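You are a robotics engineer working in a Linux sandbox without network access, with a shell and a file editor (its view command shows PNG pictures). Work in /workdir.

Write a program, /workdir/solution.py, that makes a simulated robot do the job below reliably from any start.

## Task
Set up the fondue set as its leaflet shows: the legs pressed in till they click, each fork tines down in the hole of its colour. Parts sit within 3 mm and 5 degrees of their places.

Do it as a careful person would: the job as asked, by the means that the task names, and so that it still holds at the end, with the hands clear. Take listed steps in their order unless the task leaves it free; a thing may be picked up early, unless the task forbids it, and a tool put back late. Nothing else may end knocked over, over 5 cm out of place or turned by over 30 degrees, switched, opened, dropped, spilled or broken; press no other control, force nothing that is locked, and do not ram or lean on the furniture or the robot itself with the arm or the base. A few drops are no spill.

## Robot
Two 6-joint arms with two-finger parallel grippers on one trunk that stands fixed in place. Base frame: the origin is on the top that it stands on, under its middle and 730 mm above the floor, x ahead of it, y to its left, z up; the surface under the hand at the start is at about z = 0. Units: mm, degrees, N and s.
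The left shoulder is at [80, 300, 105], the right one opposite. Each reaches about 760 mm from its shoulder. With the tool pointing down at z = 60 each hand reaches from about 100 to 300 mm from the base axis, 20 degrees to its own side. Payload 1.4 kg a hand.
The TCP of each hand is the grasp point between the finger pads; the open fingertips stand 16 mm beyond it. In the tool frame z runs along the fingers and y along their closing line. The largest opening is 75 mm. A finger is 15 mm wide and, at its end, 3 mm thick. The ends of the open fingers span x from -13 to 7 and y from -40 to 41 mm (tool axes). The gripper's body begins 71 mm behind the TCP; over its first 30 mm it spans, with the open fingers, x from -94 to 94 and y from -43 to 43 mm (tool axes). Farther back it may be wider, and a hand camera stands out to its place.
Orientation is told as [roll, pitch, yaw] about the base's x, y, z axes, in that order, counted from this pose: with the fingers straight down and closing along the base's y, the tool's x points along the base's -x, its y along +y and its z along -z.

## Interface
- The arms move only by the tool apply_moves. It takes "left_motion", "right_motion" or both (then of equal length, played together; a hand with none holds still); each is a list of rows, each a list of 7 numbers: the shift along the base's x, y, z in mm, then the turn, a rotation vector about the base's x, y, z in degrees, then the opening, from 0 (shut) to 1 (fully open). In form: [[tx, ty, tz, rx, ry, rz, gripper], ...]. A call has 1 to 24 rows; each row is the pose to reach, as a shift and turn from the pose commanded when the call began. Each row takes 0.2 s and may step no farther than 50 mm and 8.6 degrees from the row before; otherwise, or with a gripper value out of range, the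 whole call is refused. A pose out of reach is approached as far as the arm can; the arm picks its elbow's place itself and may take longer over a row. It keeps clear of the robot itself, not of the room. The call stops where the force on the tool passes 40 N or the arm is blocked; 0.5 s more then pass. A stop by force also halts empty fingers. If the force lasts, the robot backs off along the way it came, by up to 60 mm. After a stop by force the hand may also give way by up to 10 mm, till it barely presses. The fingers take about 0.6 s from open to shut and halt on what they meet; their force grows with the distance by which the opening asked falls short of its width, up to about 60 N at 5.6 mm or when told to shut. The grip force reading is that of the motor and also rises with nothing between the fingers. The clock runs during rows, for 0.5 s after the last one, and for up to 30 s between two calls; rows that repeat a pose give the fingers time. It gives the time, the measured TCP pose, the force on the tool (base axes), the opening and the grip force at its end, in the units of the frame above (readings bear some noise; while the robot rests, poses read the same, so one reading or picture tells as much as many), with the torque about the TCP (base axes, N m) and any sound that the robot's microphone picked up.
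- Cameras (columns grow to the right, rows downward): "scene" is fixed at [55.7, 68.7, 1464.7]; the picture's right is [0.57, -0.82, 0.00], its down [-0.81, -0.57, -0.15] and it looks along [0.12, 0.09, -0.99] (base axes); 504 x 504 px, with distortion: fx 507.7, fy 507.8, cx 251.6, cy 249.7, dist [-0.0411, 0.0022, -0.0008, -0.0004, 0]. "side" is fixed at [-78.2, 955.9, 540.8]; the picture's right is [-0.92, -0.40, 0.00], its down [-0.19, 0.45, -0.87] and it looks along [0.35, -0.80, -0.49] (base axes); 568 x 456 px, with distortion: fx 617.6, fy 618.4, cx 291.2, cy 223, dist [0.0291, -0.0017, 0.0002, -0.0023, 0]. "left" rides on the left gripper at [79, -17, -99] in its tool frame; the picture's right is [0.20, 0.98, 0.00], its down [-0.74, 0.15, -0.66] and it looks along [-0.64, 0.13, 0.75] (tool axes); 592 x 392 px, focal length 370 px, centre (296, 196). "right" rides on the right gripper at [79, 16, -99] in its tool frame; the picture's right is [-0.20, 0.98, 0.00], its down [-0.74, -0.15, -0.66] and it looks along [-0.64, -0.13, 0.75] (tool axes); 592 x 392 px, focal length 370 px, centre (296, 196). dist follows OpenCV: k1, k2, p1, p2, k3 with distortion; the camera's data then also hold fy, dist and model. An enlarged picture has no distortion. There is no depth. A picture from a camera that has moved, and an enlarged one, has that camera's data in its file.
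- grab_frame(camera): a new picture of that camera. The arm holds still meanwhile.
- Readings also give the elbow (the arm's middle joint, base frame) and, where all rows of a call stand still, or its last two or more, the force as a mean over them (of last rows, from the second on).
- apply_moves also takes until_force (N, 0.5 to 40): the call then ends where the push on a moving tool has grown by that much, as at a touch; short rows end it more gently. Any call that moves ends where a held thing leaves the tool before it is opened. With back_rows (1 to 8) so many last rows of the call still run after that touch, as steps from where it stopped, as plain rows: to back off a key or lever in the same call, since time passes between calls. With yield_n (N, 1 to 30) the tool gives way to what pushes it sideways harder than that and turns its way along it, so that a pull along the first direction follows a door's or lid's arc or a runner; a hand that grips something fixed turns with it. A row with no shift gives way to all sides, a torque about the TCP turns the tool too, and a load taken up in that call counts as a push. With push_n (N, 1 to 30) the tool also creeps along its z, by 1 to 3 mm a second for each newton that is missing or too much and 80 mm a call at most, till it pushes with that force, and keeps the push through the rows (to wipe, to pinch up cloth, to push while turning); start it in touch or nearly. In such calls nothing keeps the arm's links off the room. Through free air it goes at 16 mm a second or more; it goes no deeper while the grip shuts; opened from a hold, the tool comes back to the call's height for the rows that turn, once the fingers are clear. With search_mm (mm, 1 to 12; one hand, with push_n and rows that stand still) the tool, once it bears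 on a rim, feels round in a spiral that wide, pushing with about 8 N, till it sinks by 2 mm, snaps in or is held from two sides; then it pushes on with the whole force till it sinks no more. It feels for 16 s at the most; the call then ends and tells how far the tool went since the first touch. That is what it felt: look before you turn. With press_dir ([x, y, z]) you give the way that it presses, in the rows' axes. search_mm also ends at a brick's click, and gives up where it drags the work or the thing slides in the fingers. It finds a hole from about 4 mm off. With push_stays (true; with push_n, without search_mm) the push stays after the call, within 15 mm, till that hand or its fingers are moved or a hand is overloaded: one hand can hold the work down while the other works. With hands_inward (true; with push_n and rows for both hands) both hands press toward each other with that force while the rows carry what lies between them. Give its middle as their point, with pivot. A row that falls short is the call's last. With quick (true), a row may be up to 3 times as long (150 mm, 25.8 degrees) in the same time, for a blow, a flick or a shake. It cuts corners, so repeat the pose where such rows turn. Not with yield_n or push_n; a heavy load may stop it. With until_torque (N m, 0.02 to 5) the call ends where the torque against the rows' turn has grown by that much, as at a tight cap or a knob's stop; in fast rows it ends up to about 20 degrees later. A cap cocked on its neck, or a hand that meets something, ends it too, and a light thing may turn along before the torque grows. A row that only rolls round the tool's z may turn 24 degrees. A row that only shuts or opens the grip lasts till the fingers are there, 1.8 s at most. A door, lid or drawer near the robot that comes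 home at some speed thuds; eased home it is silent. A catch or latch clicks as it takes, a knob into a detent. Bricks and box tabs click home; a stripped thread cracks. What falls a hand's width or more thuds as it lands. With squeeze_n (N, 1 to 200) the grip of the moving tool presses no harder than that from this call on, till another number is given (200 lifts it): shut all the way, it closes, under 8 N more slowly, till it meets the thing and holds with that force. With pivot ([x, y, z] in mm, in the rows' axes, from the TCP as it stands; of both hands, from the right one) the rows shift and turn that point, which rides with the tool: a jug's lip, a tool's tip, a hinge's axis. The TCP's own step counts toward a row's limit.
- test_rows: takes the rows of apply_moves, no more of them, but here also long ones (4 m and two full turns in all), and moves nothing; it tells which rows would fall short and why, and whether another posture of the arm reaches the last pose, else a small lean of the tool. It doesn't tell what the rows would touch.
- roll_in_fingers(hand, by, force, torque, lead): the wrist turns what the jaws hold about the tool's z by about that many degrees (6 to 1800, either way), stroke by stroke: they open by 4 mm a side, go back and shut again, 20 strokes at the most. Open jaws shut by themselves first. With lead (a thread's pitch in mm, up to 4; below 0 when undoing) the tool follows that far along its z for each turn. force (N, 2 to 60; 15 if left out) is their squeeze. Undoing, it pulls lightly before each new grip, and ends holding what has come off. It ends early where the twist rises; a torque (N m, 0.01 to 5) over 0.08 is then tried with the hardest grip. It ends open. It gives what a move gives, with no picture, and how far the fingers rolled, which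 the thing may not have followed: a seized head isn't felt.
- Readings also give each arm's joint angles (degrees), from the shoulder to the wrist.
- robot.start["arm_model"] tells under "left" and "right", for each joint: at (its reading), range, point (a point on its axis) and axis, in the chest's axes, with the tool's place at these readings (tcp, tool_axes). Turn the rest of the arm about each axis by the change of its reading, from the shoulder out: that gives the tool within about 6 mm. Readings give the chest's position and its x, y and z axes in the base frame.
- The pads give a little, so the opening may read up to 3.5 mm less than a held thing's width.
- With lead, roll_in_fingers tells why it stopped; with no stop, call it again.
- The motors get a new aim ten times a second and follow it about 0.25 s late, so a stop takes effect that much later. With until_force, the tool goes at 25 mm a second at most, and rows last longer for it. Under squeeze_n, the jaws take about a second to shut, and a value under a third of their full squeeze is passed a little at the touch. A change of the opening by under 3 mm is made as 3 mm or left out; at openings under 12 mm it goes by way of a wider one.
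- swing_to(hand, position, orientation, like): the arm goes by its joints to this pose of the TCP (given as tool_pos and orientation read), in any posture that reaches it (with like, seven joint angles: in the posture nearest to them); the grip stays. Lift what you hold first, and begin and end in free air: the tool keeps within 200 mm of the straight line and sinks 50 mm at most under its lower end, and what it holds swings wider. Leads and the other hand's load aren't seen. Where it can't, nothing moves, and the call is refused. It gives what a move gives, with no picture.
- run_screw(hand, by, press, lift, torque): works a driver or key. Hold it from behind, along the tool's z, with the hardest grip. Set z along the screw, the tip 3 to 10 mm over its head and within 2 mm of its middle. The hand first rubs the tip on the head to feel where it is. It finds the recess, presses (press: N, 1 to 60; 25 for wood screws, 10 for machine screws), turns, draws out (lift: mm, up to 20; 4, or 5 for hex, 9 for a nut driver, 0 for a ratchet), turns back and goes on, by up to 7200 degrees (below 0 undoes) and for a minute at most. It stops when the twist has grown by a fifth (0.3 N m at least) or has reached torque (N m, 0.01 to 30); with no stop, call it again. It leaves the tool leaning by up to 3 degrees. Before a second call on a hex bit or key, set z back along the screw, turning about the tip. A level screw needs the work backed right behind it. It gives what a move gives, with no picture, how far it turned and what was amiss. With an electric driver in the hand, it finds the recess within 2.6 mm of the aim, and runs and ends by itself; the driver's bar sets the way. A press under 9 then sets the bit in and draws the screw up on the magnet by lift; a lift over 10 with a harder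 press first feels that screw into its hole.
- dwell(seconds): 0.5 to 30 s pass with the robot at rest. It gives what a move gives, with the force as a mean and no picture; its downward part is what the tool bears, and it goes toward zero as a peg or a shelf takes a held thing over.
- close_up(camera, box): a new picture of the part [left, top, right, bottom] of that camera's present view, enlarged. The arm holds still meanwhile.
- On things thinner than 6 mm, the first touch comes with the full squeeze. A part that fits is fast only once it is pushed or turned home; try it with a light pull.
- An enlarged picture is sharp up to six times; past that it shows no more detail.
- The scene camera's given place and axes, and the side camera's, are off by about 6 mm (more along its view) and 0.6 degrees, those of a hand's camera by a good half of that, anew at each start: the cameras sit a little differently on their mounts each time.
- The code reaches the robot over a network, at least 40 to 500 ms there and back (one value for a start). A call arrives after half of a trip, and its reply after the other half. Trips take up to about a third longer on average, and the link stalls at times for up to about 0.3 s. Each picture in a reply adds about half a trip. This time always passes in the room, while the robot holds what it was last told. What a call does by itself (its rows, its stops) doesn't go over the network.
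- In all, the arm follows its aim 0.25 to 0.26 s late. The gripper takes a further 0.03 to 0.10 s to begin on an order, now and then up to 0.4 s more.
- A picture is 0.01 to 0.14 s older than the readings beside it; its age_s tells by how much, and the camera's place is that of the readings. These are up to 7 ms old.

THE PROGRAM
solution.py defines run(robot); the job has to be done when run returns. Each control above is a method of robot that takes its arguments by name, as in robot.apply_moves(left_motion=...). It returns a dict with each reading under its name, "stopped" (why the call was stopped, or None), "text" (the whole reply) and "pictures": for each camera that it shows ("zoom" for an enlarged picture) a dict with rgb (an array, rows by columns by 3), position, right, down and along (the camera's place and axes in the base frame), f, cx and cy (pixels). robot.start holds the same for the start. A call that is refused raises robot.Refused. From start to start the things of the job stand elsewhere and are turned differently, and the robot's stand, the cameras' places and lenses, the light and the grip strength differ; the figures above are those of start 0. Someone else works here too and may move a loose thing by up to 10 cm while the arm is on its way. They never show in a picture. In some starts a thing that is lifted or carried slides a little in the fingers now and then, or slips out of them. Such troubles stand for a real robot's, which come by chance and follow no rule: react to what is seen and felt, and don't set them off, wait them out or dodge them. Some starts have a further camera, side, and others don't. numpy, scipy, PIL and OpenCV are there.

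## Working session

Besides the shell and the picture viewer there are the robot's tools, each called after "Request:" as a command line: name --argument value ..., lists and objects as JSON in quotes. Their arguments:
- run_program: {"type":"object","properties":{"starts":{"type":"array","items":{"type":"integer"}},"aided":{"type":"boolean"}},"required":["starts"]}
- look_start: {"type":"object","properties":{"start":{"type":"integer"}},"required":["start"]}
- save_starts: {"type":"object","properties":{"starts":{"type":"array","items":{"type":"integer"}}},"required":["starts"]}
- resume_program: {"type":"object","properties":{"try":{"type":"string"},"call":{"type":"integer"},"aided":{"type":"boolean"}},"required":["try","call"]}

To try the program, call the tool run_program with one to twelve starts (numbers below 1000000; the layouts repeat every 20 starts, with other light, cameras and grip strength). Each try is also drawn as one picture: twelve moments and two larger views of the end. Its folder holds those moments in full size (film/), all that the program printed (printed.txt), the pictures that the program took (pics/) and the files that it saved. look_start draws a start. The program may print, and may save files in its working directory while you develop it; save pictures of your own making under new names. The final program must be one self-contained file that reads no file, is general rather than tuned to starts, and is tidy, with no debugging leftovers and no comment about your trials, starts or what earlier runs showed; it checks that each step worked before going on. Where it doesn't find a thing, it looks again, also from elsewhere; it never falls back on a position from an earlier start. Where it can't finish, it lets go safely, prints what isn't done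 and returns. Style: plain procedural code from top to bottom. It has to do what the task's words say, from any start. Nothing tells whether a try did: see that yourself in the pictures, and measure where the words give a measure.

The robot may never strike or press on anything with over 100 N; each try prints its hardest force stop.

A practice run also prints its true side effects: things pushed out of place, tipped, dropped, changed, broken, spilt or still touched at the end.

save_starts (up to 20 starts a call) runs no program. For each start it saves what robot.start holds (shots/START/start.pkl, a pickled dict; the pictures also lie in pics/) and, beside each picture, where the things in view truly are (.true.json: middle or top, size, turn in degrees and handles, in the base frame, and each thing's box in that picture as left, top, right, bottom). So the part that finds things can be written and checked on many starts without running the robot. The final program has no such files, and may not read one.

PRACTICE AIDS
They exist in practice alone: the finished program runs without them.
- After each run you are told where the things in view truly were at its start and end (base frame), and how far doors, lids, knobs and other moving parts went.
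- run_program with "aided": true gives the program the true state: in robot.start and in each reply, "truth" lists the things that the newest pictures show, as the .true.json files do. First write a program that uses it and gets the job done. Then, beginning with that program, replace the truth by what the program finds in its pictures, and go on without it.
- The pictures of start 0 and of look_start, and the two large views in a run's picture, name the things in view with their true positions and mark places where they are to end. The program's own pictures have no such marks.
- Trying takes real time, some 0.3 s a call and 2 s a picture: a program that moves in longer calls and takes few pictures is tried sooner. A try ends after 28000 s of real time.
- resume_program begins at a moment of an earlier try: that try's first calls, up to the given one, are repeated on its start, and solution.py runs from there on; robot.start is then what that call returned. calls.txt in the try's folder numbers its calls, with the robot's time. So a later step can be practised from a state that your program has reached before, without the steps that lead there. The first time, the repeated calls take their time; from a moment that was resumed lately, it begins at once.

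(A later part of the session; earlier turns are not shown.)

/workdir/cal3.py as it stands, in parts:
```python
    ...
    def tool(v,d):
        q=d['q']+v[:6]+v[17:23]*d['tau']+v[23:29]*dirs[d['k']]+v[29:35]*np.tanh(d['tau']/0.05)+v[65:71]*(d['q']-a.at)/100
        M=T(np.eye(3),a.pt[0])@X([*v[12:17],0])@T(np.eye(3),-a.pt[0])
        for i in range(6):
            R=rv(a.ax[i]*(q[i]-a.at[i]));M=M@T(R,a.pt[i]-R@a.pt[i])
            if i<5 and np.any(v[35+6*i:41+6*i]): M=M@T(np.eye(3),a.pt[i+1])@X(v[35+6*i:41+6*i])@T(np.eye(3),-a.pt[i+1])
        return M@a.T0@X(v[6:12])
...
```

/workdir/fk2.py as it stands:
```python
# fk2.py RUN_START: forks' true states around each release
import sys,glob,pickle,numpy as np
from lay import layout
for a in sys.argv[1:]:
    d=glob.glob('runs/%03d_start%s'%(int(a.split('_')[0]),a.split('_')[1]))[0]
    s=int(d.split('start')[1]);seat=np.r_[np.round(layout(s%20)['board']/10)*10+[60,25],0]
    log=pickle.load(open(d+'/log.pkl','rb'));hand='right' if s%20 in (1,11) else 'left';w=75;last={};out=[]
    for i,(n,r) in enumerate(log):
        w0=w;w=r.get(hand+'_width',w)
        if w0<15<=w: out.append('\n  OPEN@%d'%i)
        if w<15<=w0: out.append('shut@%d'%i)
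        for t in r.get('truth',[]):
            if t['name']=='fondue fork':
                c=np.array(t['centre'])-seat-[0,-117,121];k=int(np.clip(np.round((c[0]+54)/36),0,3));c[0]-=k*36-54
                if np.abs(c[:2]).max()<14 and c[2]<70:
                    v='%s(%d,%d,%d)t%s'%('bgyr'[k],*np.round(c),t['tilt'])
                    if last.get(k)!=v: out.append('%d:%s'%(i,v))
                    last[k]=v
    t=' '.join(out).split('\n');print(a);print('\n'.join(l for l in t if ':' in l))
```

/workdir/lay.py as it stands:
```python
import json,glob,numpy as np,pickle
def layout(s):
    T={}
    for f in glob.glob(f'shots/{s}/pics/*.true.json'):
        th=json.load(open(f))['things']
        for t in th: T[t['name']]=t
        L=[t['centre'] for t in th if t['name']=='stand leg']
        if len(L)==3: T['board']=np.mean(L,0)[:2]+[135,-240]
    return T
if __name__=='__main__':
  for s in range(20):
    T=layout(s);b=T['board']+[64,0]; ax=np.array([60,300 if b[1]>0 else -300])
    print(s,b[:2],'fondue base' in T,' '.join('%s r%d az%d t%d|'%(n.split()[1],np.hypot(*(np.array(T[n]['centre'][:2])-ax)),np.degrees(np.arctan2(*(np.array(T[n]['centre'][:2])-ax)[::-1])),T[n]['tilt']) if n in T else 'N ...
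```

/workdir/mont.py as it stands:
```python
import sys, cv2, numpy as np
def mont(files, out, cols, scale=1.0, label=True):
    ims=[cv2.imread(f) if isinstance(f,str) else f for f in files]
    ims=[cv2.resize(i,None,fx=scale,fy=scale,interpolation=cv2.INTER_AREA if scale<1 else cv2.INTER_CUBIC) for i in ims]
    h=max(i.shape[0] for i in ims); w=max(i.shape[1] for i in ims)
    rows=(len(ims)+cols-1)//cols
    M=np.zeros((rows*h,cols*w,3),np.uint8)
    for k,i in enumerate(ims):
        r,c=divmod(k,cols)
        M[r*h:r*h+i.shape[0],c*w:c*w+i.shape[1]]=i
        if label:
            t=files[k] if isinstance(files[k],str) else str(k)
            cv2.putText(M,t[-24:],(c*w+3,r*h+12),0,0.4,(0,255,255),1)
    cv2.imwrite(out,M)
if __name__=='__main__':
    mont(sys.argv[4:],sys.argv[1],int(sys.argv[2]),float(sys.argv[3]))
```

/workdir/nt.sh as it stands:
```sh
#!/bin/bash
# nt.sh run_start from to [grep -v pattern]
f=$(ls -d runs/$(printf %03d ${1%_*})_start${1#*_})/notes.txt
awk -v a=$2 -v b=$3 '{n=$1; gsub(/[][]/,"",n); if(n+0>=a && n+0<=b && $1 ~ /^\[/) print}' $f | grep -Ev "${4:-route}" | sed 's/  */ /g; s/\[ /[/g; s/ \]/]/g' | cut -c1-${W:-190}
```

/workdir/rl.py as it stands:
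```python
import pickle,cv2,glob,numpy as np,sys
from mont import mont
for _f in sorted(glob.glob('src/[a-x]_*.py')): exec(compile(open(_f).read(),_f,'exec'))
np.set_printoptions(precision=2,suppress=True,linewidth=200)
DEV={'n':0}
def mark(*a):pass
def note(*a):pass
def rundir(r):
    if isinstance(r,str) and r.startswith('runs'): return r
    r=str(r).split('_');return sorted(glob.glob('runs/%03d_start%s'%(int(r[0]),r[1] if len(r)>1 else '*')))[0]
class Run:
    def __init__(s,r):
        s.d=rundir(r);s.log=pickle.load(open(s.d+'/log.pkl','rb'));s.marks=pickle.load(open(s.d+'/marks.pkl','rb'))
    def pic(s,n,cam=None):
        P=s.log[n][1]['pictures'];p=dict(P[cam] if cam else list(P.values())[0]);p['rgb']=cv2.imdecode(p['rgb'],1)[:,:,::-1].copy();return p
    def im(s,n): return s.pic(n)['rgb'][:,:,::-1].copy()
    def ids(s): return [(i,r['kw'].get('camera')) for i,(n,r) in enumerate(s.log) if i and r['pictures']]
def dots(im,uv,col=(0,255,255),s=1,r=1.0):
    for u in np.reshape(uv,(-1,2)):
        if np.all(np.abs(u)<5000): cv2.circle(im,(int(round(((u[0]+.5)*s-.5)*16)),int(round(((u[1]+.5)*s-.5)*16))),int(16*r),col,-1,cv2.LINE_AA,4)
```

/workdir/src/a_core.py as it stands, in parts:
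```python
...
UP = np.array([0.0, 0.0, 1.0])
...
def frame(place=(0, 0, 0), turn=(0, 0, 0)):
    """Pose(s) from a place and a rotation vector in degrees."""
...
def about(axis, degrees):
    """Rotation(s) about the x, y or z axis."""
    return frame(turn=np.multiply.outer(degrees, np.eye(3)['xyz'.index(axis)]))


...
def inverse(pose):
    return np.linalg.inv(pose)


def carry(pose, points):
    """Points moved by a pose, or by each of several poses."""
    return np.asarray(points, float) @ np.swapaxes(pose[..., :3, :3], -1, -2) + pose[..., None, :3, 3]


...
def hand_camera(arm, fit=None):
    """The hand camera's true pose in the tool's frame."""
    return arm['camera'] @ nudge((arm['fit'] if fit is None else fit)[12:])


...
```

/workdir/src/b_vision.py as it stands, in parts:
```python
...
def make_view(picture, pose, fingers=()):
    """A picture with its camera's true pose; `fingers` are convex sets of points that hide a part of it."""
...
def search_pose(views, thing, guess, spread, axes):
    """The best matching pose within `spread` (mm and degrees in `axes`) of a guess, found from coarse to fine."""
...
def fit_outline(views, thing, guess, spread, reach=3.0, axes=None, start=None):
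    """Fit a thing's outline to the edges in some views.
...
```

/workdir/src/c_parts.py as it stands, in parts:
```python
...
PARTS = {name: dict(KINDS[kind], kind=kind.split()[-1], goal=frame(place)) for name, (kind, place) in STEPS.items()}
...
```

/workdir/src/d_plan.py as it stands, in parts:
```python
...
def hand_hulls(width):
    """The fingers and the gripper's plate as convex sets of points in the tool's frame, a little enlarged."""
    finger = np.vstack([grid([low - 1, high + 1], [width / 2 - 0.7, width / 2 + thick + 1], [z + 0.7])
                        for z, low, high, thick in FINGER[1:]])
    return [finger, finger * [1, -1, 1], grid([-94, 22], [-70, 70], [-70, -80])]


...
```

```bash
cd /workdir && W=150 ./nt.sh 17_57 483 660 'route|viewp|play|base' | grep -v '^$' | cut -c1-150; python3 fk2.py 17_57 | tail -12
```

```text
[483] part green fork 2 0.52 0.60 [-2.03 -2.54 2.16 0.53 0.49 -0.47] [397.44 -71.33 27.96]
[483] in place? green fork [-60.03 -210.69 -52.62] [0.04 -89.51 -0.8]
[483] grasp green fork [1, 0] 0.68 0.88
[486] part green fork 1 0.67 0.80 [-0.25 -0.63 -0.38 -0. 0.01 0.13] [397.2 -71.64 28.76]
[488] part green fork 1 0.73 0.83 [0.45 0.09 -0.87 -0.01 0.01 0.22] [397.65 -71.02 27.86]
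[492] held green fork near [1.95 -0.26 -1.96 0.08 -0.24 -0.01] gain 1.00 0.84 [2.1 -0.22 -1.63 0.08 -1.97 0.2]
[492] place green fork 2 0.88 [408.48 139.71 32. -0. -0. -179.91]
[495] held green fork near [0.2 -0.05 -0.37 0.04 0.04 0.02] gain 0.95 0.76 [-0.06 0.07 0.5 0.14 1.87 -0.21]
[496] bring 57 [0.91 0.33 57.23 0.06 -0.16 0.21]
[497] held green fork near [0.16 -0.08 -0.32 0.02 -0.01 0.03] gain 0.98 0.76 [-0.23 0.01 0.48 0.17 2.3 -0.17]
[503] part green fork 2 0.71 0.90 [0.09 -0.18 1.61 -0.29 0.17 0.3] [409.37 140.4 89.46]
[504] bring 52 [0.61 -0.04 50.75 -0.04 -0.13 0.11]
[506] bring 42 [0.79 -0.08 41.75 -0. -0.13 0.22]
[507] bring 8 [0.45 0.6 7.65 0.12 -0.14 0.15]
[508] bring -1.50 [0.54 1.98 -1.55 0.27 -0.21 -0.36]
[514] pushed 26.00 [25.05 -0.24 -0.4]
[517] stays? [1.37, 5.12]
[518] pushed 26.60 [25.85 -0.15 -0.69]
[521] stays? [1.42, 4.34]
[522] pushed 27.20 [26.15 -0.24 -0.19]
[525] stays? [1.29, 4.41]
[526] pushed 27.80 [26.64 -0.84 -0.09]
[529] stays? [1.16, 5.1]
[530] pushed 28.40 [27.84 -0.64 -0.29]
[533] stays? [1.26, 5.03]
[534] pushed 29.00 [28.74 -0.94 0.01]
[537] stays? [1.39, 5.32]
[538] pushed 29.60 [29.04 -0.44 -0.39]
[541] stays? [3.4, 5.1]
[542] pushed 30.20 [29.43 -0.84 -0.19]
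[545] stays? [1.31, 5.04]
[546] pushed 30.80 [29.93 -1.23 -0.09]
[549] stays? [1.34, 0.43]
[555] part green fork 2 0.45 0.84 [-13.45 -1.26 -5.41 0.26 -7.11 0.] [412.35 139.08 27.67]
[555] in place? green fork [-2.19 -0.85 -4.71] [-0.25 7.11 0.]
[555] grasp green fork [1, 0] 0.87 0.88
[557] part green fork 1 0.80 0.60 [-1.9 0.52 3.63 -0.02 -0.01 -0.01] [393.15 138.91 30.22]
[559] part green fork 1 0.79 0.82 [-0.37 -1.4 -0.54 -0.08 -0.01 -0.] [392.8 137.3 29.69]
[563] held green fork near [1.05 -0.05 -0.69 0.15 -0.23 -0.35] gain 1.15 0.80 [1.34 -0.17 0.61 -0.23 -5.03 0.28]
[563] place green fork 2 0.88 [408.48 139.71 32. -0. -0. -179.91]
[565] held green fork near [0.65 -0.19 -1.57 0.12 -0.24 -0.21] gain 1.03 0.75 [-0.07 0.07 0.24 0.21 0.05 -0.32]
[566] bring 57 [0.99 -0.27 56.25 -0.22 -0.01 -0.08]
[567] held green fork near [0.63 -0.24 -1.52 0.08 -0.19 -0.06] gain 1.00 0.77 [-0.03 -0.11 0.11 0.09 0.15 -0.03]
[573] part green fork 2 0.72 0.85 [0.6 -0.36 0.17 -0.19 -2.08 0.12] [413.65 140.41 88.52]
[574] bring 52 [-0.54 0.66 52.28 0.29 0.35 0.15]
[575] bring 52 [0.8 -0.43 52.14 0.03 -0.16 0.18]
[576] bring 52 [0.68 -0.05 51.62 -0.07 -0.26 -0.25]
[578] bring 42 [1.2 0.37 41.8 -0.12 -0.46 -0.36]
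[579] bring 8 [0.48 -0.11 7.71 -0.23 -0.25 0.]
[580] bring -1.50 [1.28 1.59 -1.74 0.17 -0.23 -0.11]
[586] pushed 26.00 [24.9 -0.79 0.11]
[589] stays? [-0.04, -0.02]
[590] pushed 26.60 [25.9 -0.29 0.61]
[593] stays? [0.3, 0.25]
[599] part green fork 2 0.42 0.44 [-12.05 6.87 -1.54 4.91 -2.05 0.] [401.44 158.56 31.06]
[599] in place? green fork [-8.79 14.66 -1.15] [-4.91 2.06 0.]
[599] grasp green fork [1, 0] 0.88 0.88
[601] part green fork 1 0.53 0.24 [-1.22 5.02 -2.21 -0.01 -0. -0.] [395.21 151.57 28.25]
[603] part green fork 1 0.35 0.23 [-1.43 -0.98 2.5 -0.01 -0. -0.] [393.79 150.57 30.75]
[607] held green fork near [-0.26 0.01 0.05 -0.07 -0.01 0.12] gain 3.31 0.77 [3. -0.26 0.12 0.94 -6.47 -1.41]
[607] place green fork 2 0.88 [408.48 139.71 32. -0. -0. -179.91]
[609] held green fork near [0.55 -0.17 -1.45 0.08 -0.06 -0.05] gain 0.99 0.78 [-0.23 0.02 0.14 0.17 1.22 -0.11]
[610] bring 57 [1.03 -1.31 57.64 -0.24 -0.35 0.16]
[611] held green fork near [0.56 -0.12 -1.45 0.03 -0.07 -0.] gain 0.99 0.76 [-0.18 -0.05 0.16 0.07 1.03 0.07]
[617] part green fork 2 0.71 0.87 [0.75 -0.71 0.19 -0.38 -0.72 0.37] [409.83 141.75 89.82]
[618] bring 52 [0.31 0.16 51.34 -0.17 -0.05 -0.05]
[620] bring 42 [0.51 0.53 40.83 -0.02 -0.05 -0.]
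[621] bring 8 [0.58 1.01 6.82 0.14 -0.06 -0.06]
[622] bring -1.50 [1.08 1.32 -2.43 0.47 -0.25 -0.2]
[628] pushed 26.00 [24.75 -0.34 -0.17]
[631] stays? [2.53, 5.34]
[632] pushed 26.60 [25.25 -0.05 -0.77]
[635] stays? [2.64, 5.41]
[636] pushed 27.20 [26.54 -0.64 -0.37]
[639] stays? [2.51, 5.33]
[640] pushed 27.80 [26.24 -0.24 -0.37]
[643] stays? [1.96, 5.25]
[644] pushed 28.40 [27.74 -0.13 0.33]
[647] stays? [1.31, -0.01]
[653] part green fork 2 0.46 0.73 [-13.25 -0.79 -2.62 0.61 -6.78 -0.] [411.75 140.41 30.36]
[653] in place? green fork [-2.51 0.18 -1.98] [-0.6 6.78 -0.]
[653] grasp green fork [1, 0] 0.87 0.88
[655] part green fork 1 0.72 0.60 [-2.2 0.13 0.73 -0.01 -0.01 -0.01] [393.03 139.02 30.11]
[657] part green fork 1 0.78 0.91 [0.55 -1.41 -0.41 -0.01 -0.01 0.] [393.59 137.6 29.7]
  OPEN@387 387:y(-8,1,-1)t7 shut@389 391:y(0,1,0)t3 392:y(0,1,0)t2 393:y(-8,1,-1)t7 395:y(0,1,0)t2 397:y(-8,1,-1)t7 399:y(0,1,0)t2 401:y(-8,1,-1)t7 
  OPEN@409 shut@414 415:y(-8,0,44)t7 419:y(3,1,58)t2 421:y(2,1,58)t2 426:y(1,-1,56)t1 427:y(0,-1,56)t1 428:y(0,-1,55)t0 430:y(-1,0,44)t1 431:y(-1,0,10)t1 432:y(-2,0,0)t3 
  OPEN@434 434:y(-8,0,-1)t7 shut@436 438:y(0,0,0)t2 440:y(-8,0,-1)t7 442:y(1,0,0)t2 444:y(-8,0,-1)t7 446:y(1,0,0)t2 448:y(-8,0,-1)t7 450:y(1,0,0)t1 452:y(-8,0,-1)t7 454:y(1,0,0)t1 456:y(-8,0,-1)t7 458:y(2,0,0)t1 460:y(-8,0,-1)t7 462:y(2,0,0)t1 464:y(-8,-1,-1)t7 466:y(2,0,0)t1 468:y(-8,-1,-1)t7 470:y(2,-1,0)t0 472:y(2,0,0)t0 
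  OPEN@484 shut@490 496:g(1,0,59)t0 504:g(0,0,54)t0 506:g(0,0,45)t0 507:g(0,0,11)t0 508:g(-1,0,1)t3 
  OPEN@510 510:g(-8,-1,-1)t7 shut@512 514:g(0,-1,0)t2 516:g(-8,-1,-1)t7 518:g(0,-1,0)t2 520:g(-8,-1,-1)t7 522:g(0,-1,0)t2 524:g(-8,-1,-1)t7 526:g(0,-1,0)t2 528:g(-8,-1,-1)t7 530:g(1,-1,0)t1 532:g(-8,-1,-1)t7 534:g(1,-1,0)t1 536:g(-8,-1,-1)t7 538:g(1,-1,0)t1 540:g(-8,-1,-1)t7 542:g(2,-1,0)t1 544:g(-8,-1,-1)t7 546:g(2,-1,0)t1 548:g(-8,-1,-1)t7 
  OPEN@556 shut@561 562:g(-8,-1,44)t7 566:g(2,0,58)t2 574:g(0,0,55)t1 575:g(0,0,55)t0 576:g(0,0,54)t0 578:g(0,0,44)t1 579:g(1,1,10)t0 580:g(-2,0,0)t3 
  OPEN@582 582:g(2,3,0)t2 583:g(-8,3,0)t7 shut@584 586:g(-8,6,-1)t8 
  OPEN@600 shut@605 605:g(-8,4,0)t7 606:g(-8,4,43)t7 610:g(1,1,60)t1 614:g(1,1,59)t1 618:g(0,0,54)t0 620:g(0,0,43)t0 621:g(0,0,10)t0 622:g(-1,1,0)t3 
  OPEN@624 624:g(-8,1,-1)t7 shut@626 628:g(0,1,0)t2 630:g(-8,1,-1)t7 632:g(1,1,0)t2 634:g(-8,1,-1)t7 636:g(1,1,0)t1 638:g(-8,1,-1)t7 640:g(1,1,0)t1 642:g(-8,1,-1)t7 644:g(2,1,0)t1 646:g(-8,0,0)t7 
  OPEN@654 shut@659 659:g(-7,-1,0)t7 660:g(-7,-1,43)t7 664:g(2,1,60)t2 666:g(2,1,59)t2 672:g(0,0,55)t1 674:g(0,0,45)t0 675:g(-1,0,10)t0 676:g(-2,1,0)t3 
  OPEN@678 678:g(-8,0,0)t7 shut@680 682:g(0,0,0)t2 684:g(-8,0,0)t7 686:g(1,0,0)t2 688:g(-8,0,0)t7 690:g(1,0,0)t2 691:g(1,0,0)t1 692:g(-8,0,-1)t7 694:g(1,0,0)t1 696:g(-8,0,-1)t7 698:g(1,0,0)t1 700:g(-8,0,-1)t7 702:g(2,0,0)t1 704:g(-8,0,-1)t7 706:g(2,0,0)t1 708:g(-8,0,-1)t7 710:g(2,0,0)t0 
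  OPEN@750 750:b(0,1,48)t179 751:y(3,0,0)t0 751:b(-1,1,48)t180 shut@752
```

```bash
cd /workdir && cat show.py | head -50; python3 show.py 17_57 3 0.9 545 549 643 647 589 711
```

```text
# usage: show.py run cols scale ids...   (ids may be a-b ranges); draws the last fit of each shape on each picture
from rl import *
R=Run(sys.argv[1]);cols=int(sys.argv[2]);sc=float(sys.argv[3]);have=dict(R.ids());ids=[];plain=False;crop=None
for a in sys.argv[4:]:
    if a=='plain': plain=True
    elif a.startswith('crop='): crop=list(map(int,a[5:].split(',')))
    elif a.startswith('cam='): ids=[i for i in ids if have[i] in a[4:].split(',')]
    elif '-' in a: lo,hi=map(int,a.split('-'));ids+=[i for i in have if lo<=i<=hi]
    elif int(a) in have: ids.append(int(a))
ims=[]
for n in ids:
    im=cv2.resize(R.im(n),None,fx=sc,fy=sc,interpolation=cv2.INTER_CUBIC if sc>=1 else cv2.INTER_AREA);fits={}
    for _,k,d in R.marks:
        if k=='fit':
            for f in d:
                if f[0]==n: fits[f[4]]=f
    t=str(n)
    for name,f in fits.items():
        if not plain: dots(im,f[1][f[2]>0],(0,255,0) if name=='base_shape' else (255,0,255),sc,0.8)
        t+=' %s %.2f'%(name[:4],f[5])
    if crop: im=im[int(crop[1]*sc):int(crop[3]*sc),int(crop[0]*sc):int(crop[2]*sc)].copy()
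    cv2.putText(im,t,(3,im.shape[0]-5),0,0.45,(0,0,0),3);cv2.putText(im,t,(3,im.shape[0]-5),0,0.45,(0,255,255),1);ims.append(im)
mont(ims,'v/a.png',cols,1,False);print(ids)
[545, 549, 643, 647, 589, 711]
```

View /workdir/v/a.png

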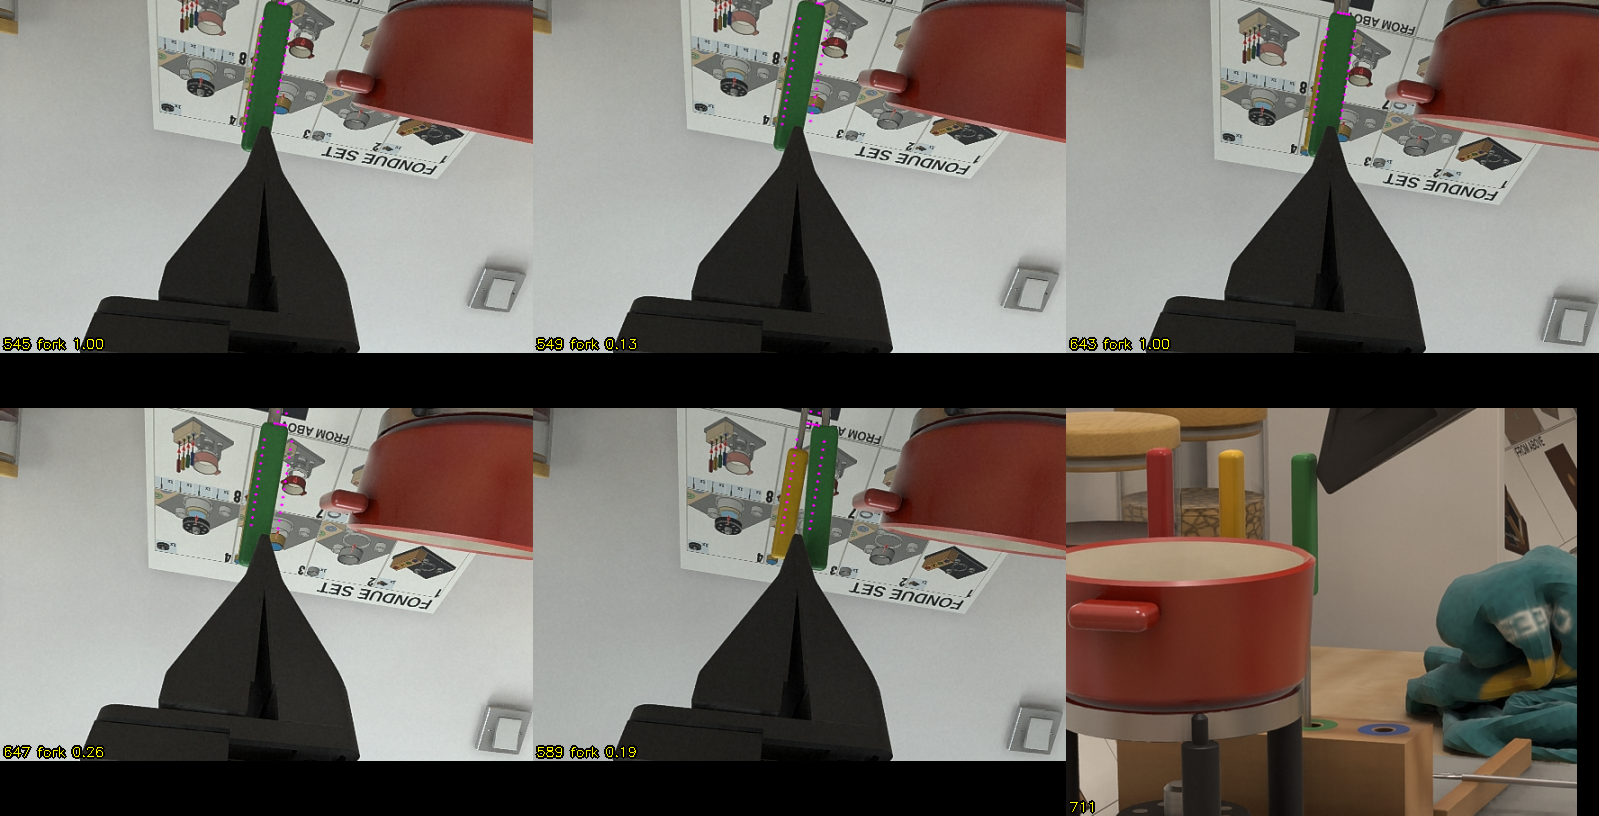

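```bash
cd /workdir && grep -E "leads blue" runs/017_start57/notes.txt | head -5 | cut -c1-200;  grep -E "leads blue" runs/017_start5/notes.txt | head -3 | cut -c1-200; W=150 ./nt.sh 17_57 720 752 'route|viewp|play|base'; python3 show.py 17_57 3 0.9 720-736 cam=left
```

```text
[12] leads blue fork 0.58 0.51[248.  15.  27.]89 0.44[205. 497.  27.]89 0.42[205. 489.  27.]89
[774] leads blue fork 0.50 0.06[207. 517.  15.]89 0.05[208. 476.  15.]89 0.04[208. 451.  15.]89
[779] leads blue fork 0.56 0.06[207. 517.  15.]89 0.05[208. 476.  15.]89 0.04[208. 451.  15.]89
[783] leads blue fork 0.54 0.32[422.  60.  15.]89 0.30[439.  32.  15.]89 0.26[455.   6.  15.]89
[786] leads blue fork 0.52 0.35[206. 510.  15.]89 0.32[422.  60.  15.]89 0.30[439.  32.  15.]89
[12] leads blue fork 0.58 0.61[189.  81.  27.]89 0.55[204.  80.  27.]89 0.52[183.  80.  27.]89
[596] leads blue fork 0.50 0.46[376. 178.  15.]89 0.20[365. 240.  32.]89 0.17[408. 175.  15.]89
[616] leads blue fork 0.50 0.21[446. 166.  15.]89 0.16[368. 240.  32.]89 0.11[459. 227.  15.]89
[723] part blue fork 2 0.50 0.50 [-1.46 -0.27 1.78 -1.14 0.76 -1.12] [106.9 15.6 30.66]
[723] in place? blue fork [-216.58 -124.19 -51.] [127.43 0.98 125.73]
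[723] grasp blue fork [1, 5] 0.87 0.86
[725] part blue fork 1 0.70 0.85 [-1.58 -1.19 0.69 0.01 -0.01 -0.] [105.31 14.39 29.45]
[727] part blue fork 1 0.76 0.88 [0.14 -0.04 -0.11 0.01 -0. 0.] [105.45 14.35 29.33]
[731] held blue fork near [-0.92 -0.03 0.81 0.01 -0.04 -0.09] gain 1.00 0.63 [-0.95 0.02 1.08 0. -0.61 -0.11]
[731] place blue fork 2 0.86 [372.48 139.65 32. -0. -0. -179.91]
[733] held blue fork near [0.46 -0.09 0.37 0.12 0.05 -0.17] gain 1.03 0.56 [0.64 -0.15 -0.62 0.28 1.79 -0.17]
[734] bring 57 [-0.6 0.12 57.07 0.04 0.14 0.27]
[735] held blue fork near [-0.6 -0.11 1.18 0.08 0.24 0.07] gain 1.18 0.57 [-0.79 0.08 2.59 -0.02 -2.45 -0.37]
[741] part blue fork 2 0.24 0.27 [-6.9 -0.25 6.75 0.2 -10.26 -0.4] [416.88 137.89 100.93]
[742] bring 52 [-0.56 -0.87 51.91 -0.13 0.37 -0.05]
[743] bring 52 [-0.62 -0.58 51.09 -0.25 0.28 -0.07]
[744] bring 52 [-0.22 -0.21 51.47 -0.02 0.17 -0.03]
[746] bring 42 [-0.01 -0.19 42.73 0. -0.04 -0.02]
[747] bring 8 [-0.08 0.41 7.94 0. -0.04 -0.02]
[748] bring -1.50 [0.89 0.4 -1.96 0.01 -0.39 -0.07]
[721, 723, 725, 727, 731, 733, 735]
```

View /workdir/v/a.png

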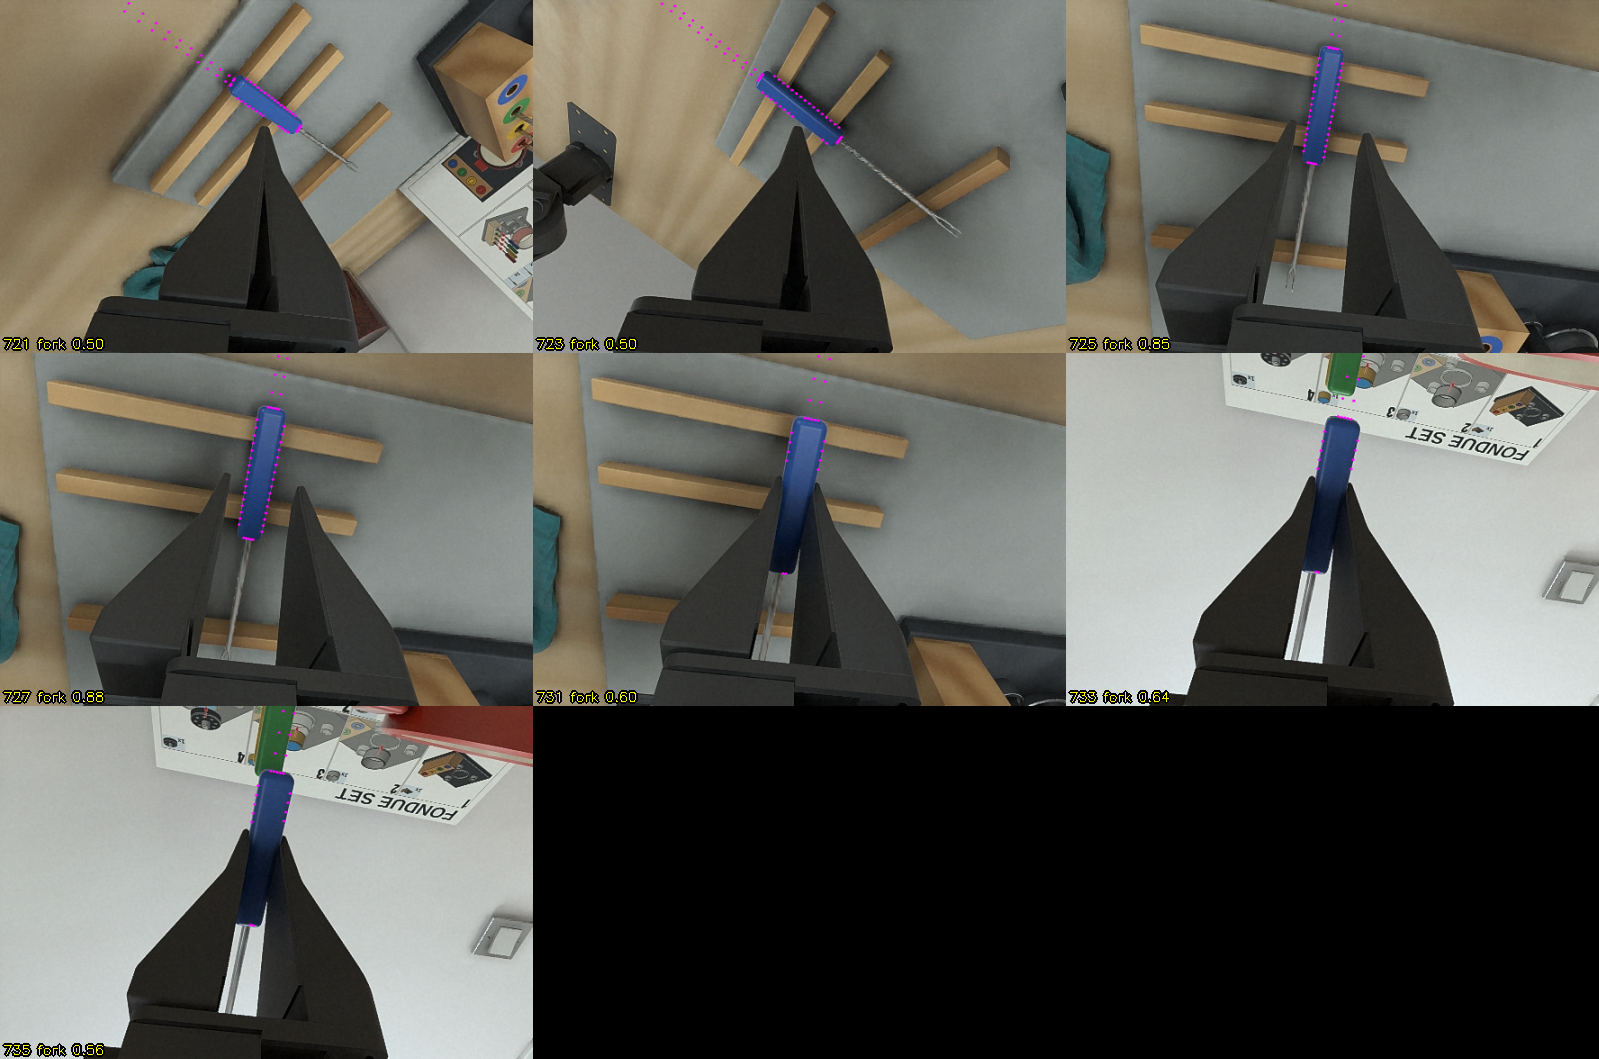

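```bash
cd /workdir && cat rl.py; cat t11.py | head -40; ls *.py
```

```text
import pickle,cv2,glob,numpy as np,sys
from mont import mont
for _f in sorted(glob.glob('src/[a-x]_*.py')): exec(compile(open(_f).read(),_f,'exec'))
np.set_printoptions(precision=2,suppress=True,linewidth=200)
DEV={'n':0}
def mark(*a):pass
def note(*a):pass
def rundir(r):
    if isinstance(r,str) and r.startswith('runs'): return r
    r=str(r).split('_');return sorted(glob.glob('runs/%03d_start%s'%(int(r[0]),r[1] if len(r)>1 else '*')))[0]
class Run:
    def __init__(s,r):
        s.d=rundir(r);s.log=pickle.load(open(s.d+'/log.pkl','rb'));s.marks=pickle.load(open(s.d+'/marks.pkl','rb'))
    def pic(s,n,cam=None):
        P=s.log[n][1]['pictures'];p=dict(P[cam] if cam else list(P.values())[0]);p['rgb']=cv2.imdecode(p['rgb'],1)[:,:,::-1].copy();return p
    def im(s,n): return s.pic(n)['rgb'][:,:,::-1].copy()
    def ids(s): return [(i,r['kw'].get('camera')) for i,(n,r) in enumerate(s.log) if i and r['pictures']]
def dots(im,uv,col=(0,255,255),s=1,r=1.0):
    for u in np.reshape(uv,(-1,2)):
        if np.all(np.abs(u)<5000): cv2.circle(im,(int(round(((u[0]+.5)*s-.5)*16)),int(round(((u[1]+.5)*s-.5)*16))),int(16*r),col,-1,cv2.LINE_AA,4)
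# offline: repeat the scene searches of a run with the present finder. usage: t11.py run_start name [upset]
from rl import *
import rl,time
def note(*a): print(*a)
rl.note=note
class Fake:
    def __init__(s,R,n):
        s.R,s.n=R,n; s.start=dict(R.log[0][1],pictures={c:R.pic(0,c) for c in R.log[0][1]['pictures']})
    def close_up(s,**k):
        s.n+=1; return {'pictures':{'zoom':s.R.pic(s.n-1)}}
def arms_at(R,n):
    f=Fake(R,n);arms=[describe_arm(f,h) for h in ('left','right')]
    r=[r for k,r in R.log[:n] if 'left_tool_pos' in r][-1]
    for a in arms: a.update(reply=r,reading=read_tool(r,a['hand']))
    return f,arms
def tile_groups(R):
    ids=[i for i,c in R.ids() if c=='scene'];return [i for i in ids if i-1 not in ids]
def survey_job(R):
    f,arms=arms_at(R,tile_groups(R)[0]);views=scene_views(f,arms)
    m,base=max(sightings(views,grid(np.arange(200,620,4),np.arange(-600,600,4),[0]),BASE,(0,0)),key=lambda l:l[0])
    job=dict(robot=f,arms=arms,base=base,board=base,views=views,things={},stands=[],last={},upset=set(),mistakes={},clicked=set())
    return job
if __name__=='__main__':
    R=Run(sys.argv[1]);name=sys.argv[2];job=survey_job(R);rl.note=lambda *a:0
    note_parts(job,job['views'],{n:[] for n in PARTS},0.58);rl.note=note
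    for n in PARTS:
        if n==name: break
        job['things'][n]=goal_of(job,n)
    for n in PARTS: job['things'].setdefault(n,frame([0,0,-500]))
    job['last'][name]=middle_of(name,job['things'].pop(name))
    if len(sys.argv)>3: job['upset'].add(name)
    print(job['last'],job['base'][:3,3])
    for g in tile_groups(R)[1:3]:
        f,arms=arms_at(R,g);views=[dict(v,earlier=e) for v,e in zip(scene_views(f,arms),job['views'])]
        t=time.time();note_parts(job,views,{n:[] for n in PARTS},0.5);job['things'].pop(name,0)
        tr=[t for k,r in R.log[g:g+10] for t in r.get('truth',[]) if name.split()[0] in t['name']]
        print(g,round(time.time()-t),{(tuple(t['centre']),t['tilt']) for t in tr})
ba1.py
cal1.py
cal2.py
cal3.py
cal4.py
cal5.py
cal6.py
chk.py
dims.py
dims1.py
e1.py
e2.py
e3.py
ed.py
fk.py
fk2.py
fk_search.py
fr.py
g1.py
geo.py
kin.py
lay.py
lg.py
mont.py
mv.py
p1.py
p2.py
ph.py
probe_lib.py
pt.py
res.py
rl.py
show.py
sl1.py
sl2.py
sl3.py
sl4.py
sl5.py
slides.py
solution.py
t1.py
t10.py
t11.py
t12.py
t2.py
t3.py
t4.py
t5.py
t6.py
t7.py
t8.py
t9.py
```

```bash
cd /workdir && cat > t13.py <<'EOF'
# offline: handle position in the nudging pictures
from rl import *
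import re
for a in sys.argv[1:]:
    R=Run(a);ids=[int(m) for m in re.findall(r'\[(\d+)\] stays',open(R.d+'/notes.txt').read())]
    names=re.findall(r'\[(\d+)\] place (\w+ fork)',open(R.d+'/notes.txt').read())
    fits={}
    for n,k,d in R.marks:
        if k=='fit' and d[0][0] in ids: fits.setdefault(d[0][0],[]).append(d[0])
    arm=[d for n,k,d in R.marks if k=='arm'][-1]
    rng=np.random.default_rng(0);out=''
    for n in ids:
        name=[c for i,c in names if int(i)<n][-1]
        f0,f7=fits[n][:2];vp=f0[6];tool=vp@inverse(hand_camera(arm))
        view=make_view(R.pic(n),vp,[carry(tool,p) for p in hand_hulls(0)]);view['hand']='x'
        if n-4 not in ids:
            way=np.sign(tool[:3,2]@f7[7][:3,0]);stood=f7[7]@about('y',way*4)@frame(rng.normal(0,0.8,3));out+='\n%d %s:'%(n,name[:3])
        pose,m=search_pose([view],PARTS[name],stood,[2,2,2,4,6,3],stood)
        pose,q,_=fit_outline([view],PARTS[name],stood,[1,1,1,2,3,1.5],1.5,stood,pose)
        h=carry(inverse(stood)@pose,[UP*150])[0]
        out+=' %.1f/%.1f(%.2f)'%(way*h[0],h[1],m)
    print(a,out)
EOF
python3 t13.py 17_57 17_5 17_42 17_51
```

```text
17_57 
315 red: -10.4/0.1(0.94) -9.9/0.2(0.94) -10.4/0.4(0.93) -10.0/0.3(0.94) -10.3/0.5(0.94) -10.0/0.6(0.95) -9.9/0.8(0.94) -10.2/0.7(0.93) 4.5/0.7(0.94)
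394 yel: -8.2/0.3(0.83) -8.3/0.3(0.84) -8.3/0.3(0.83)
441 yel: -7.4/-1.0(0.85) -8.0/-0.7(0.85) -7.4/-0.8(0.84) -7.7/-0.7(0.86) -8.7/-0.4(0.86) -7.6/-0.8(0.85) -8.9/0.2(0.79) -8.1/-0.4(0.85) 7.1/-0.4(0.82)
517 gre: -10.4/0.4(0.80) -10.7/0.6(0.79) -10.5/0.5(0.80) -9.6/0.6(0.78) -10.1/0.4(0.79) -9.7/0.3(0.79) -9.1/0.1(0.80) -9.5/0.2(0.80) -10.0/0.9(0.78)
589 gre: -10.3/-8.7(0.74) -9.2/-8.5(0.77)
631 gre: -10.1/0.4(0.80) -10.0/0.6(0.80) -10.0/0.6(0.79) -10.9/0.7(0.80) -11.1/2.5(0.77)
685 gre: -9.5/-0.9(0.80) -10.0/-0.8(0.78) -10.3/-0.6(0.78) -10.3/-0.4(0.79) -10.6/0.1(0.81) -10.2/-0.2(0.80) -9.7/-0.3(0.80) 6.0/0.4(0.80)
757 blu: 0.7/2.0(0.20)
17_5 
340 red: -10.4/0.1(0.95) -10.5/-0.0(0.94) 6.2/0.0(0.95)
393 yel: -7.5/0.0(0.92) -5.5/-0.3(0.89)
439 yel: -5.9/-1.2(0.90)
477 yel: 1.6/-0.3(0.91)
522 gre: -10.8/0.0(0.83) -10.3/-0.2(0.81) -11.3/-0.2(0.81) 4.9/-0.2(0.80)
578 blu: 3.0/4.2(0.34)
17_42 
308 red: -10.5/0.1(0.97) -10.7/-0.0(0.97) -9.5/0.1(0.96) -9.8/0.0(0.96) -11.0/0.1(0.97) -9.5/0.4(0.96) -10.5/0.1(0.98) -10.5/0.5(0.95) -10.8/-0.5(0.98) -10.9/-0.2(0.97) 4.7/0.4(0.96)
392 yel: -8.9/0.3(0.94) -8.9/0.4(0.93) -7.5/0.4(0.93) -9.0/0.4(0.93)
445 yel: -7.5/-0.9(0.92) -7.8/-0.7(0.94) -7.6/-0.7(0.92) -7.8/-0.6(0.92) -7.7/-0.8(0.92) -7.4/-1.1(0.94) -7.1/-1.4(0.90) -7.0/-1.8(0.93) -6.9/-1.7(0.92) -7.6/-0.8(0.95) 8.3/-0.3(0.87)
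533 gre: -10.0/0.4(0.81) -12.6/0.1(0.80) -12.6/0.6(0.83) -9.9/-0.2(0.81) -10.1/0.1(0.82) -12.0/0.5(0.80) -12.8/0.4(0.80) -12.9/-0.0(0.79) 0.6/0.2(0.80)
610 blu: -9.4/-0.1(0.84) -9.3/0.1(0.81) -9.0/-0.1(0.82) -9.1/-0.1(0.81) -8.5/-0.6(0.82) -9.3/-0.0(0.81) -9.4/0.2(0.82) -8.9/-0.0(0.82) 6.7/0.0(0.83)
17_51 
333 red: -9.0/0.3(0.90) -9.4/0.7(0.89) -9.4/0.5(0.89) -9.6/0.3(0.90) -9.1/0.5(0.89) 5.4/0.5(0.90)
389 red: -9.9/0.5(0.93) -9.5/-0.2(0.93) -10.0/0.2(0.91) -10.0/-0.1(0.92) -10.1/-0.1(0.93) 6.4/-0.1(0.92)
468 yel: -4.2/-0.2(0.82) -3.5/0.5(0.81) -4.1/0.2(0.81) 10.5/-0.7(0.83)
517 yel: -7.2/0.9(0.74) -6.9/-0.1(0.74) -2.7/-1.4(0.76)
561 yel: -7.5/0.5(0.82) -7.8/0.6(0.81) -8.0/0.6(0.81) -8.0/0.6(0.81) -7.9/0.6(0.80) 7.1/0.3(0.84)
626 gre: -8.4/0.7(0.78) -9.1/0.5(0.80) -8.9/0.5(0.79) -8.5/0.8(0.80) -8.6/0.5(0.78) 5.9/0.3(0.79)
708 blu: -5.3/-0.6(0.68)
745 blu: -16.7/-2.4(0.63) -16.0/-2.3(0.60) -15.1/-0.0(0.63) -15.3/-2.1(0.62) -2.6/1.7(0.55) -15.3/-2.0(0.63) -15.1/-2.0(0.62) -15.5/-1.9(0.65) -12.8/-1.5(0.75)
```

```bash
cd /workdir && python3 - <<'EOF'
s=open('t13.py').read()
a=s.index("        if n-4 not in ids:");b=s.index("    print(a,out)")
s=s[:a]+'''        if n-4 not in ids:
            way=np.sign(tool[:3,2]@f7[7][:3,0]);g=f7[7]@frame(rng.normal(0,0.8,3));out+='\\n%d %s:'%(n,name[:3])
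            ref,m=search_pose([view],PARTS[name],g,[3,3,2,3,1,3],g)
            ref,q,_=fit_outline([view],PARTS[name],g,[1.5,1.5,1,1.5,.5,1.5],1.5,g,ref)
        ms=[search_pose([view],PARTS[name],ref@about('y',way*l),[1,2,1,2,.3,3],ref)[1] for l in (7,0)]
        out+=' %.2f/%.2f'%tuple(ms)
'''+s[b:]
open('t13.py','w').write(s)
EOF
time python3 t13.py 17_57 17_5 17_42 17_51 17_21 17_44
```

```text
17_57 
315 red: 0.81/0.92 0.81/0.92 0.81/0.92 0.82/0.92 0.80/0.90 0.82/0.93 0.82/0.89 0.80/0.91 0.93/0.72
394 yel: 0.73/0.81 0.71/0.81 0.73/0.81
441 yel: 0.70/0.79 0.71/0.81 0.71/0.78 0.71/0.80 0.71/0.81 0.73/0.79 0.71/0.75 0.74/0.80 0.78/0.47
517 gre: 0.68/0.78 0.66/0.77 0.69/0.77 0.67/0.76 0.68/0.76 0.67/0.77 0.67/0.76 0.68/0.77 0.66/0.75
589 gre: 0.68/0.75 0.64/0.75
631 gre: 0.66/0.77 0.69/0.77 0.68/0.77 0.66/0.77 0.65/0.77
685 gre: 0.68/0.78 0.64/0.78 0.65/0.77 0.65/0.78 0.67/0.80 0.66/0.78 0.69/0.78 0.80/0.51
757 blu: 0.17/0.18
17_5 
340 red: 0.87/0.92 0.83/0.91 0.93/0.60
393 yel: 0.83/0.87 0.78/0.79
439 yel: 0.79/0.80
477 yel: 0.78/0.73
522 gre: 0.73/0.74 0.72/0.73 0.73/0.75 0.77/0.48
578 blu: 0.33/0.28
17_42 
308 red: 0.81/0.96 0.83/0.95 0.81/0.95 0.82/0.95 0.84/0.96 0.81/0.95 0.80/0.95 0.80/0.93 0.81/0.95 0.83/0.95 0.94/0.76
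392 yel: 0.78/0.91 0.79/0.90 0.80/0.86 0.78/0.89
445 yel: 0.76/0.87 0.75/0.88 0.77/0.88 0.76/0.89 0.76/0.86 0.76/0.88 0.74/0.85 0.74/0.85 0.76/0.84 0.77/0.88 0.84/0.55
533 gre: 0.67/0.77 0.66/0.77 0.66/0.78 0.68/0.80 0.70/0.76 0.62/0.77 0.66/0.76 0.66/0.70 0.67/0.60
610 blu: 0.67/0.79 0.66/0.80 0.66/0.76 0.65/0.79 0.65/0.78 0.66/0.77 0.68/0.79 0.67/0.78 0.80/0.73
17_51 
333 red: 0.79/0.89 0.81/0.88 0.81/0.89 0.77/0.89 0.79/0.89 0.88/0.68
389 red: 0.81/0.91 0.81/0.90 0.80/0.90 0.81/0.90 0.80/0.91 0.91/0.63
468 yel: 0.71/0.77 0.69/0.77 0.69/0.76 0.81/0.58
517 yel: 0.64/0.67 0.63/0.67 0.68/0.71
561 yel: 0.70/0.77 0.71/0.79 0.71/0.77 0.71/0.78 0.71/0.77 0.83/0.54
626 gre: 0.69/0.77 0.69/0.77 0.69/0.75 0.68/0.75 0.69/0.75 0.78/0.64
708 blu: 0.59/0.64
745 blu: 0.56/0.64 0.57/0.60 0.58/0.62 0.58/0.61 0.58/0.60 0.57/0.63 0.57/0.62 0.56/0.66 0.75/0.52
17_21 
358 red: 0.74/0.76
418 yel: 0.64/0.72 0.65/0.75 0.66/0.74 0.77/0.50
472 gre: 0.67/0.77 0.69/0.77 0.68/0.76 0.69/0.75 0.66/0.76 0.74/0.51
552 blu: 0.58/0.61 0.57/0.58 0.57/0.59 0.58/0.58 0.55/0.59 0.64/0.55
17_44 
332 red: 0.94/0.91 0.94/0.91 0.93/0.91 0.93/0.90 0.93/0.72
394 yel: 0.74/0.55
441 gre: 0.77/0.76 0.70/0.76 0.77/0.75 0.78/0.75 0.67/0.76 0.76/0.75 0.75/0.64
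510 blu: 0.53/0.66 0.54/0.61 0.55/0.64 0.54/0.61 0.54/0.63 0.61/0.55
real	1m8.204s
user	1m7.256s
sys	0m0.862s
```

```bash
cd /workdir && python3 show.py 17_51 3 0.9 521 525 708 757 761 777 && cp v/a.png v/b.png && python3 fk2.py 17_51 | tail -4 | cut -c1-700
```

```text
[521, 525, 708, 757, 761, 777]
  OPEN@668 shut@679 685:b(0,0,58)t0 688:b(0,-1,58)t0 689:b(0,0,58)t0 692:b(2,-1,54)t0 693:b(2,-1,55)t1 694:b(1,-1,54)t1 695:b(1,-1,55)t1 697:b(1,-1,44)t1 698:b(2,0,10)t1 699:b(0,-1,0)t2 
  OPEN@701 701:b(-8,-1,-1)t7 shut@703 705:b(0,-1,0)t2 706:b(1,-1,0)t2 707:b(-8,-1,-1)t7 
  OPEN@714 shut@719 720:b(-8,-1,44)t7 724:b(4,-2,59)t6 731:b(1,0,55)t0 732:b(0,0,55)t0 734:b(-1,-1,44)t1 735:b(0,0,10)t1 736:b(-3,-1,0)t2 
  OPEN@738 738:b(-8,-1,-1)t7 shut@740 742:b(0,-1,0)t2 744:b(-8,-1,-1)t7 746:b(0,-1,0)t2 748:b(-8,-1,-1)t7 750:b(1,-1,0)t2 752:r(3,-1,0)t0 752:b(-8,-1,-1)t7 754:b(1,-1,0)t2 756:b(-8,-1,-1)t7 758:b(1,-1,0)t1 760:b(-8,-1,-1)t7 762:b(1,-1,0)t1 764:b(-8,-1,-1)t7 766:b(2,-1,0)t1 768:b(-8,-1,-1)t7 770:b(2,-1,0)t1 772:b(-8,-1,-1)t7 774:b(2,-1,0)t0
```

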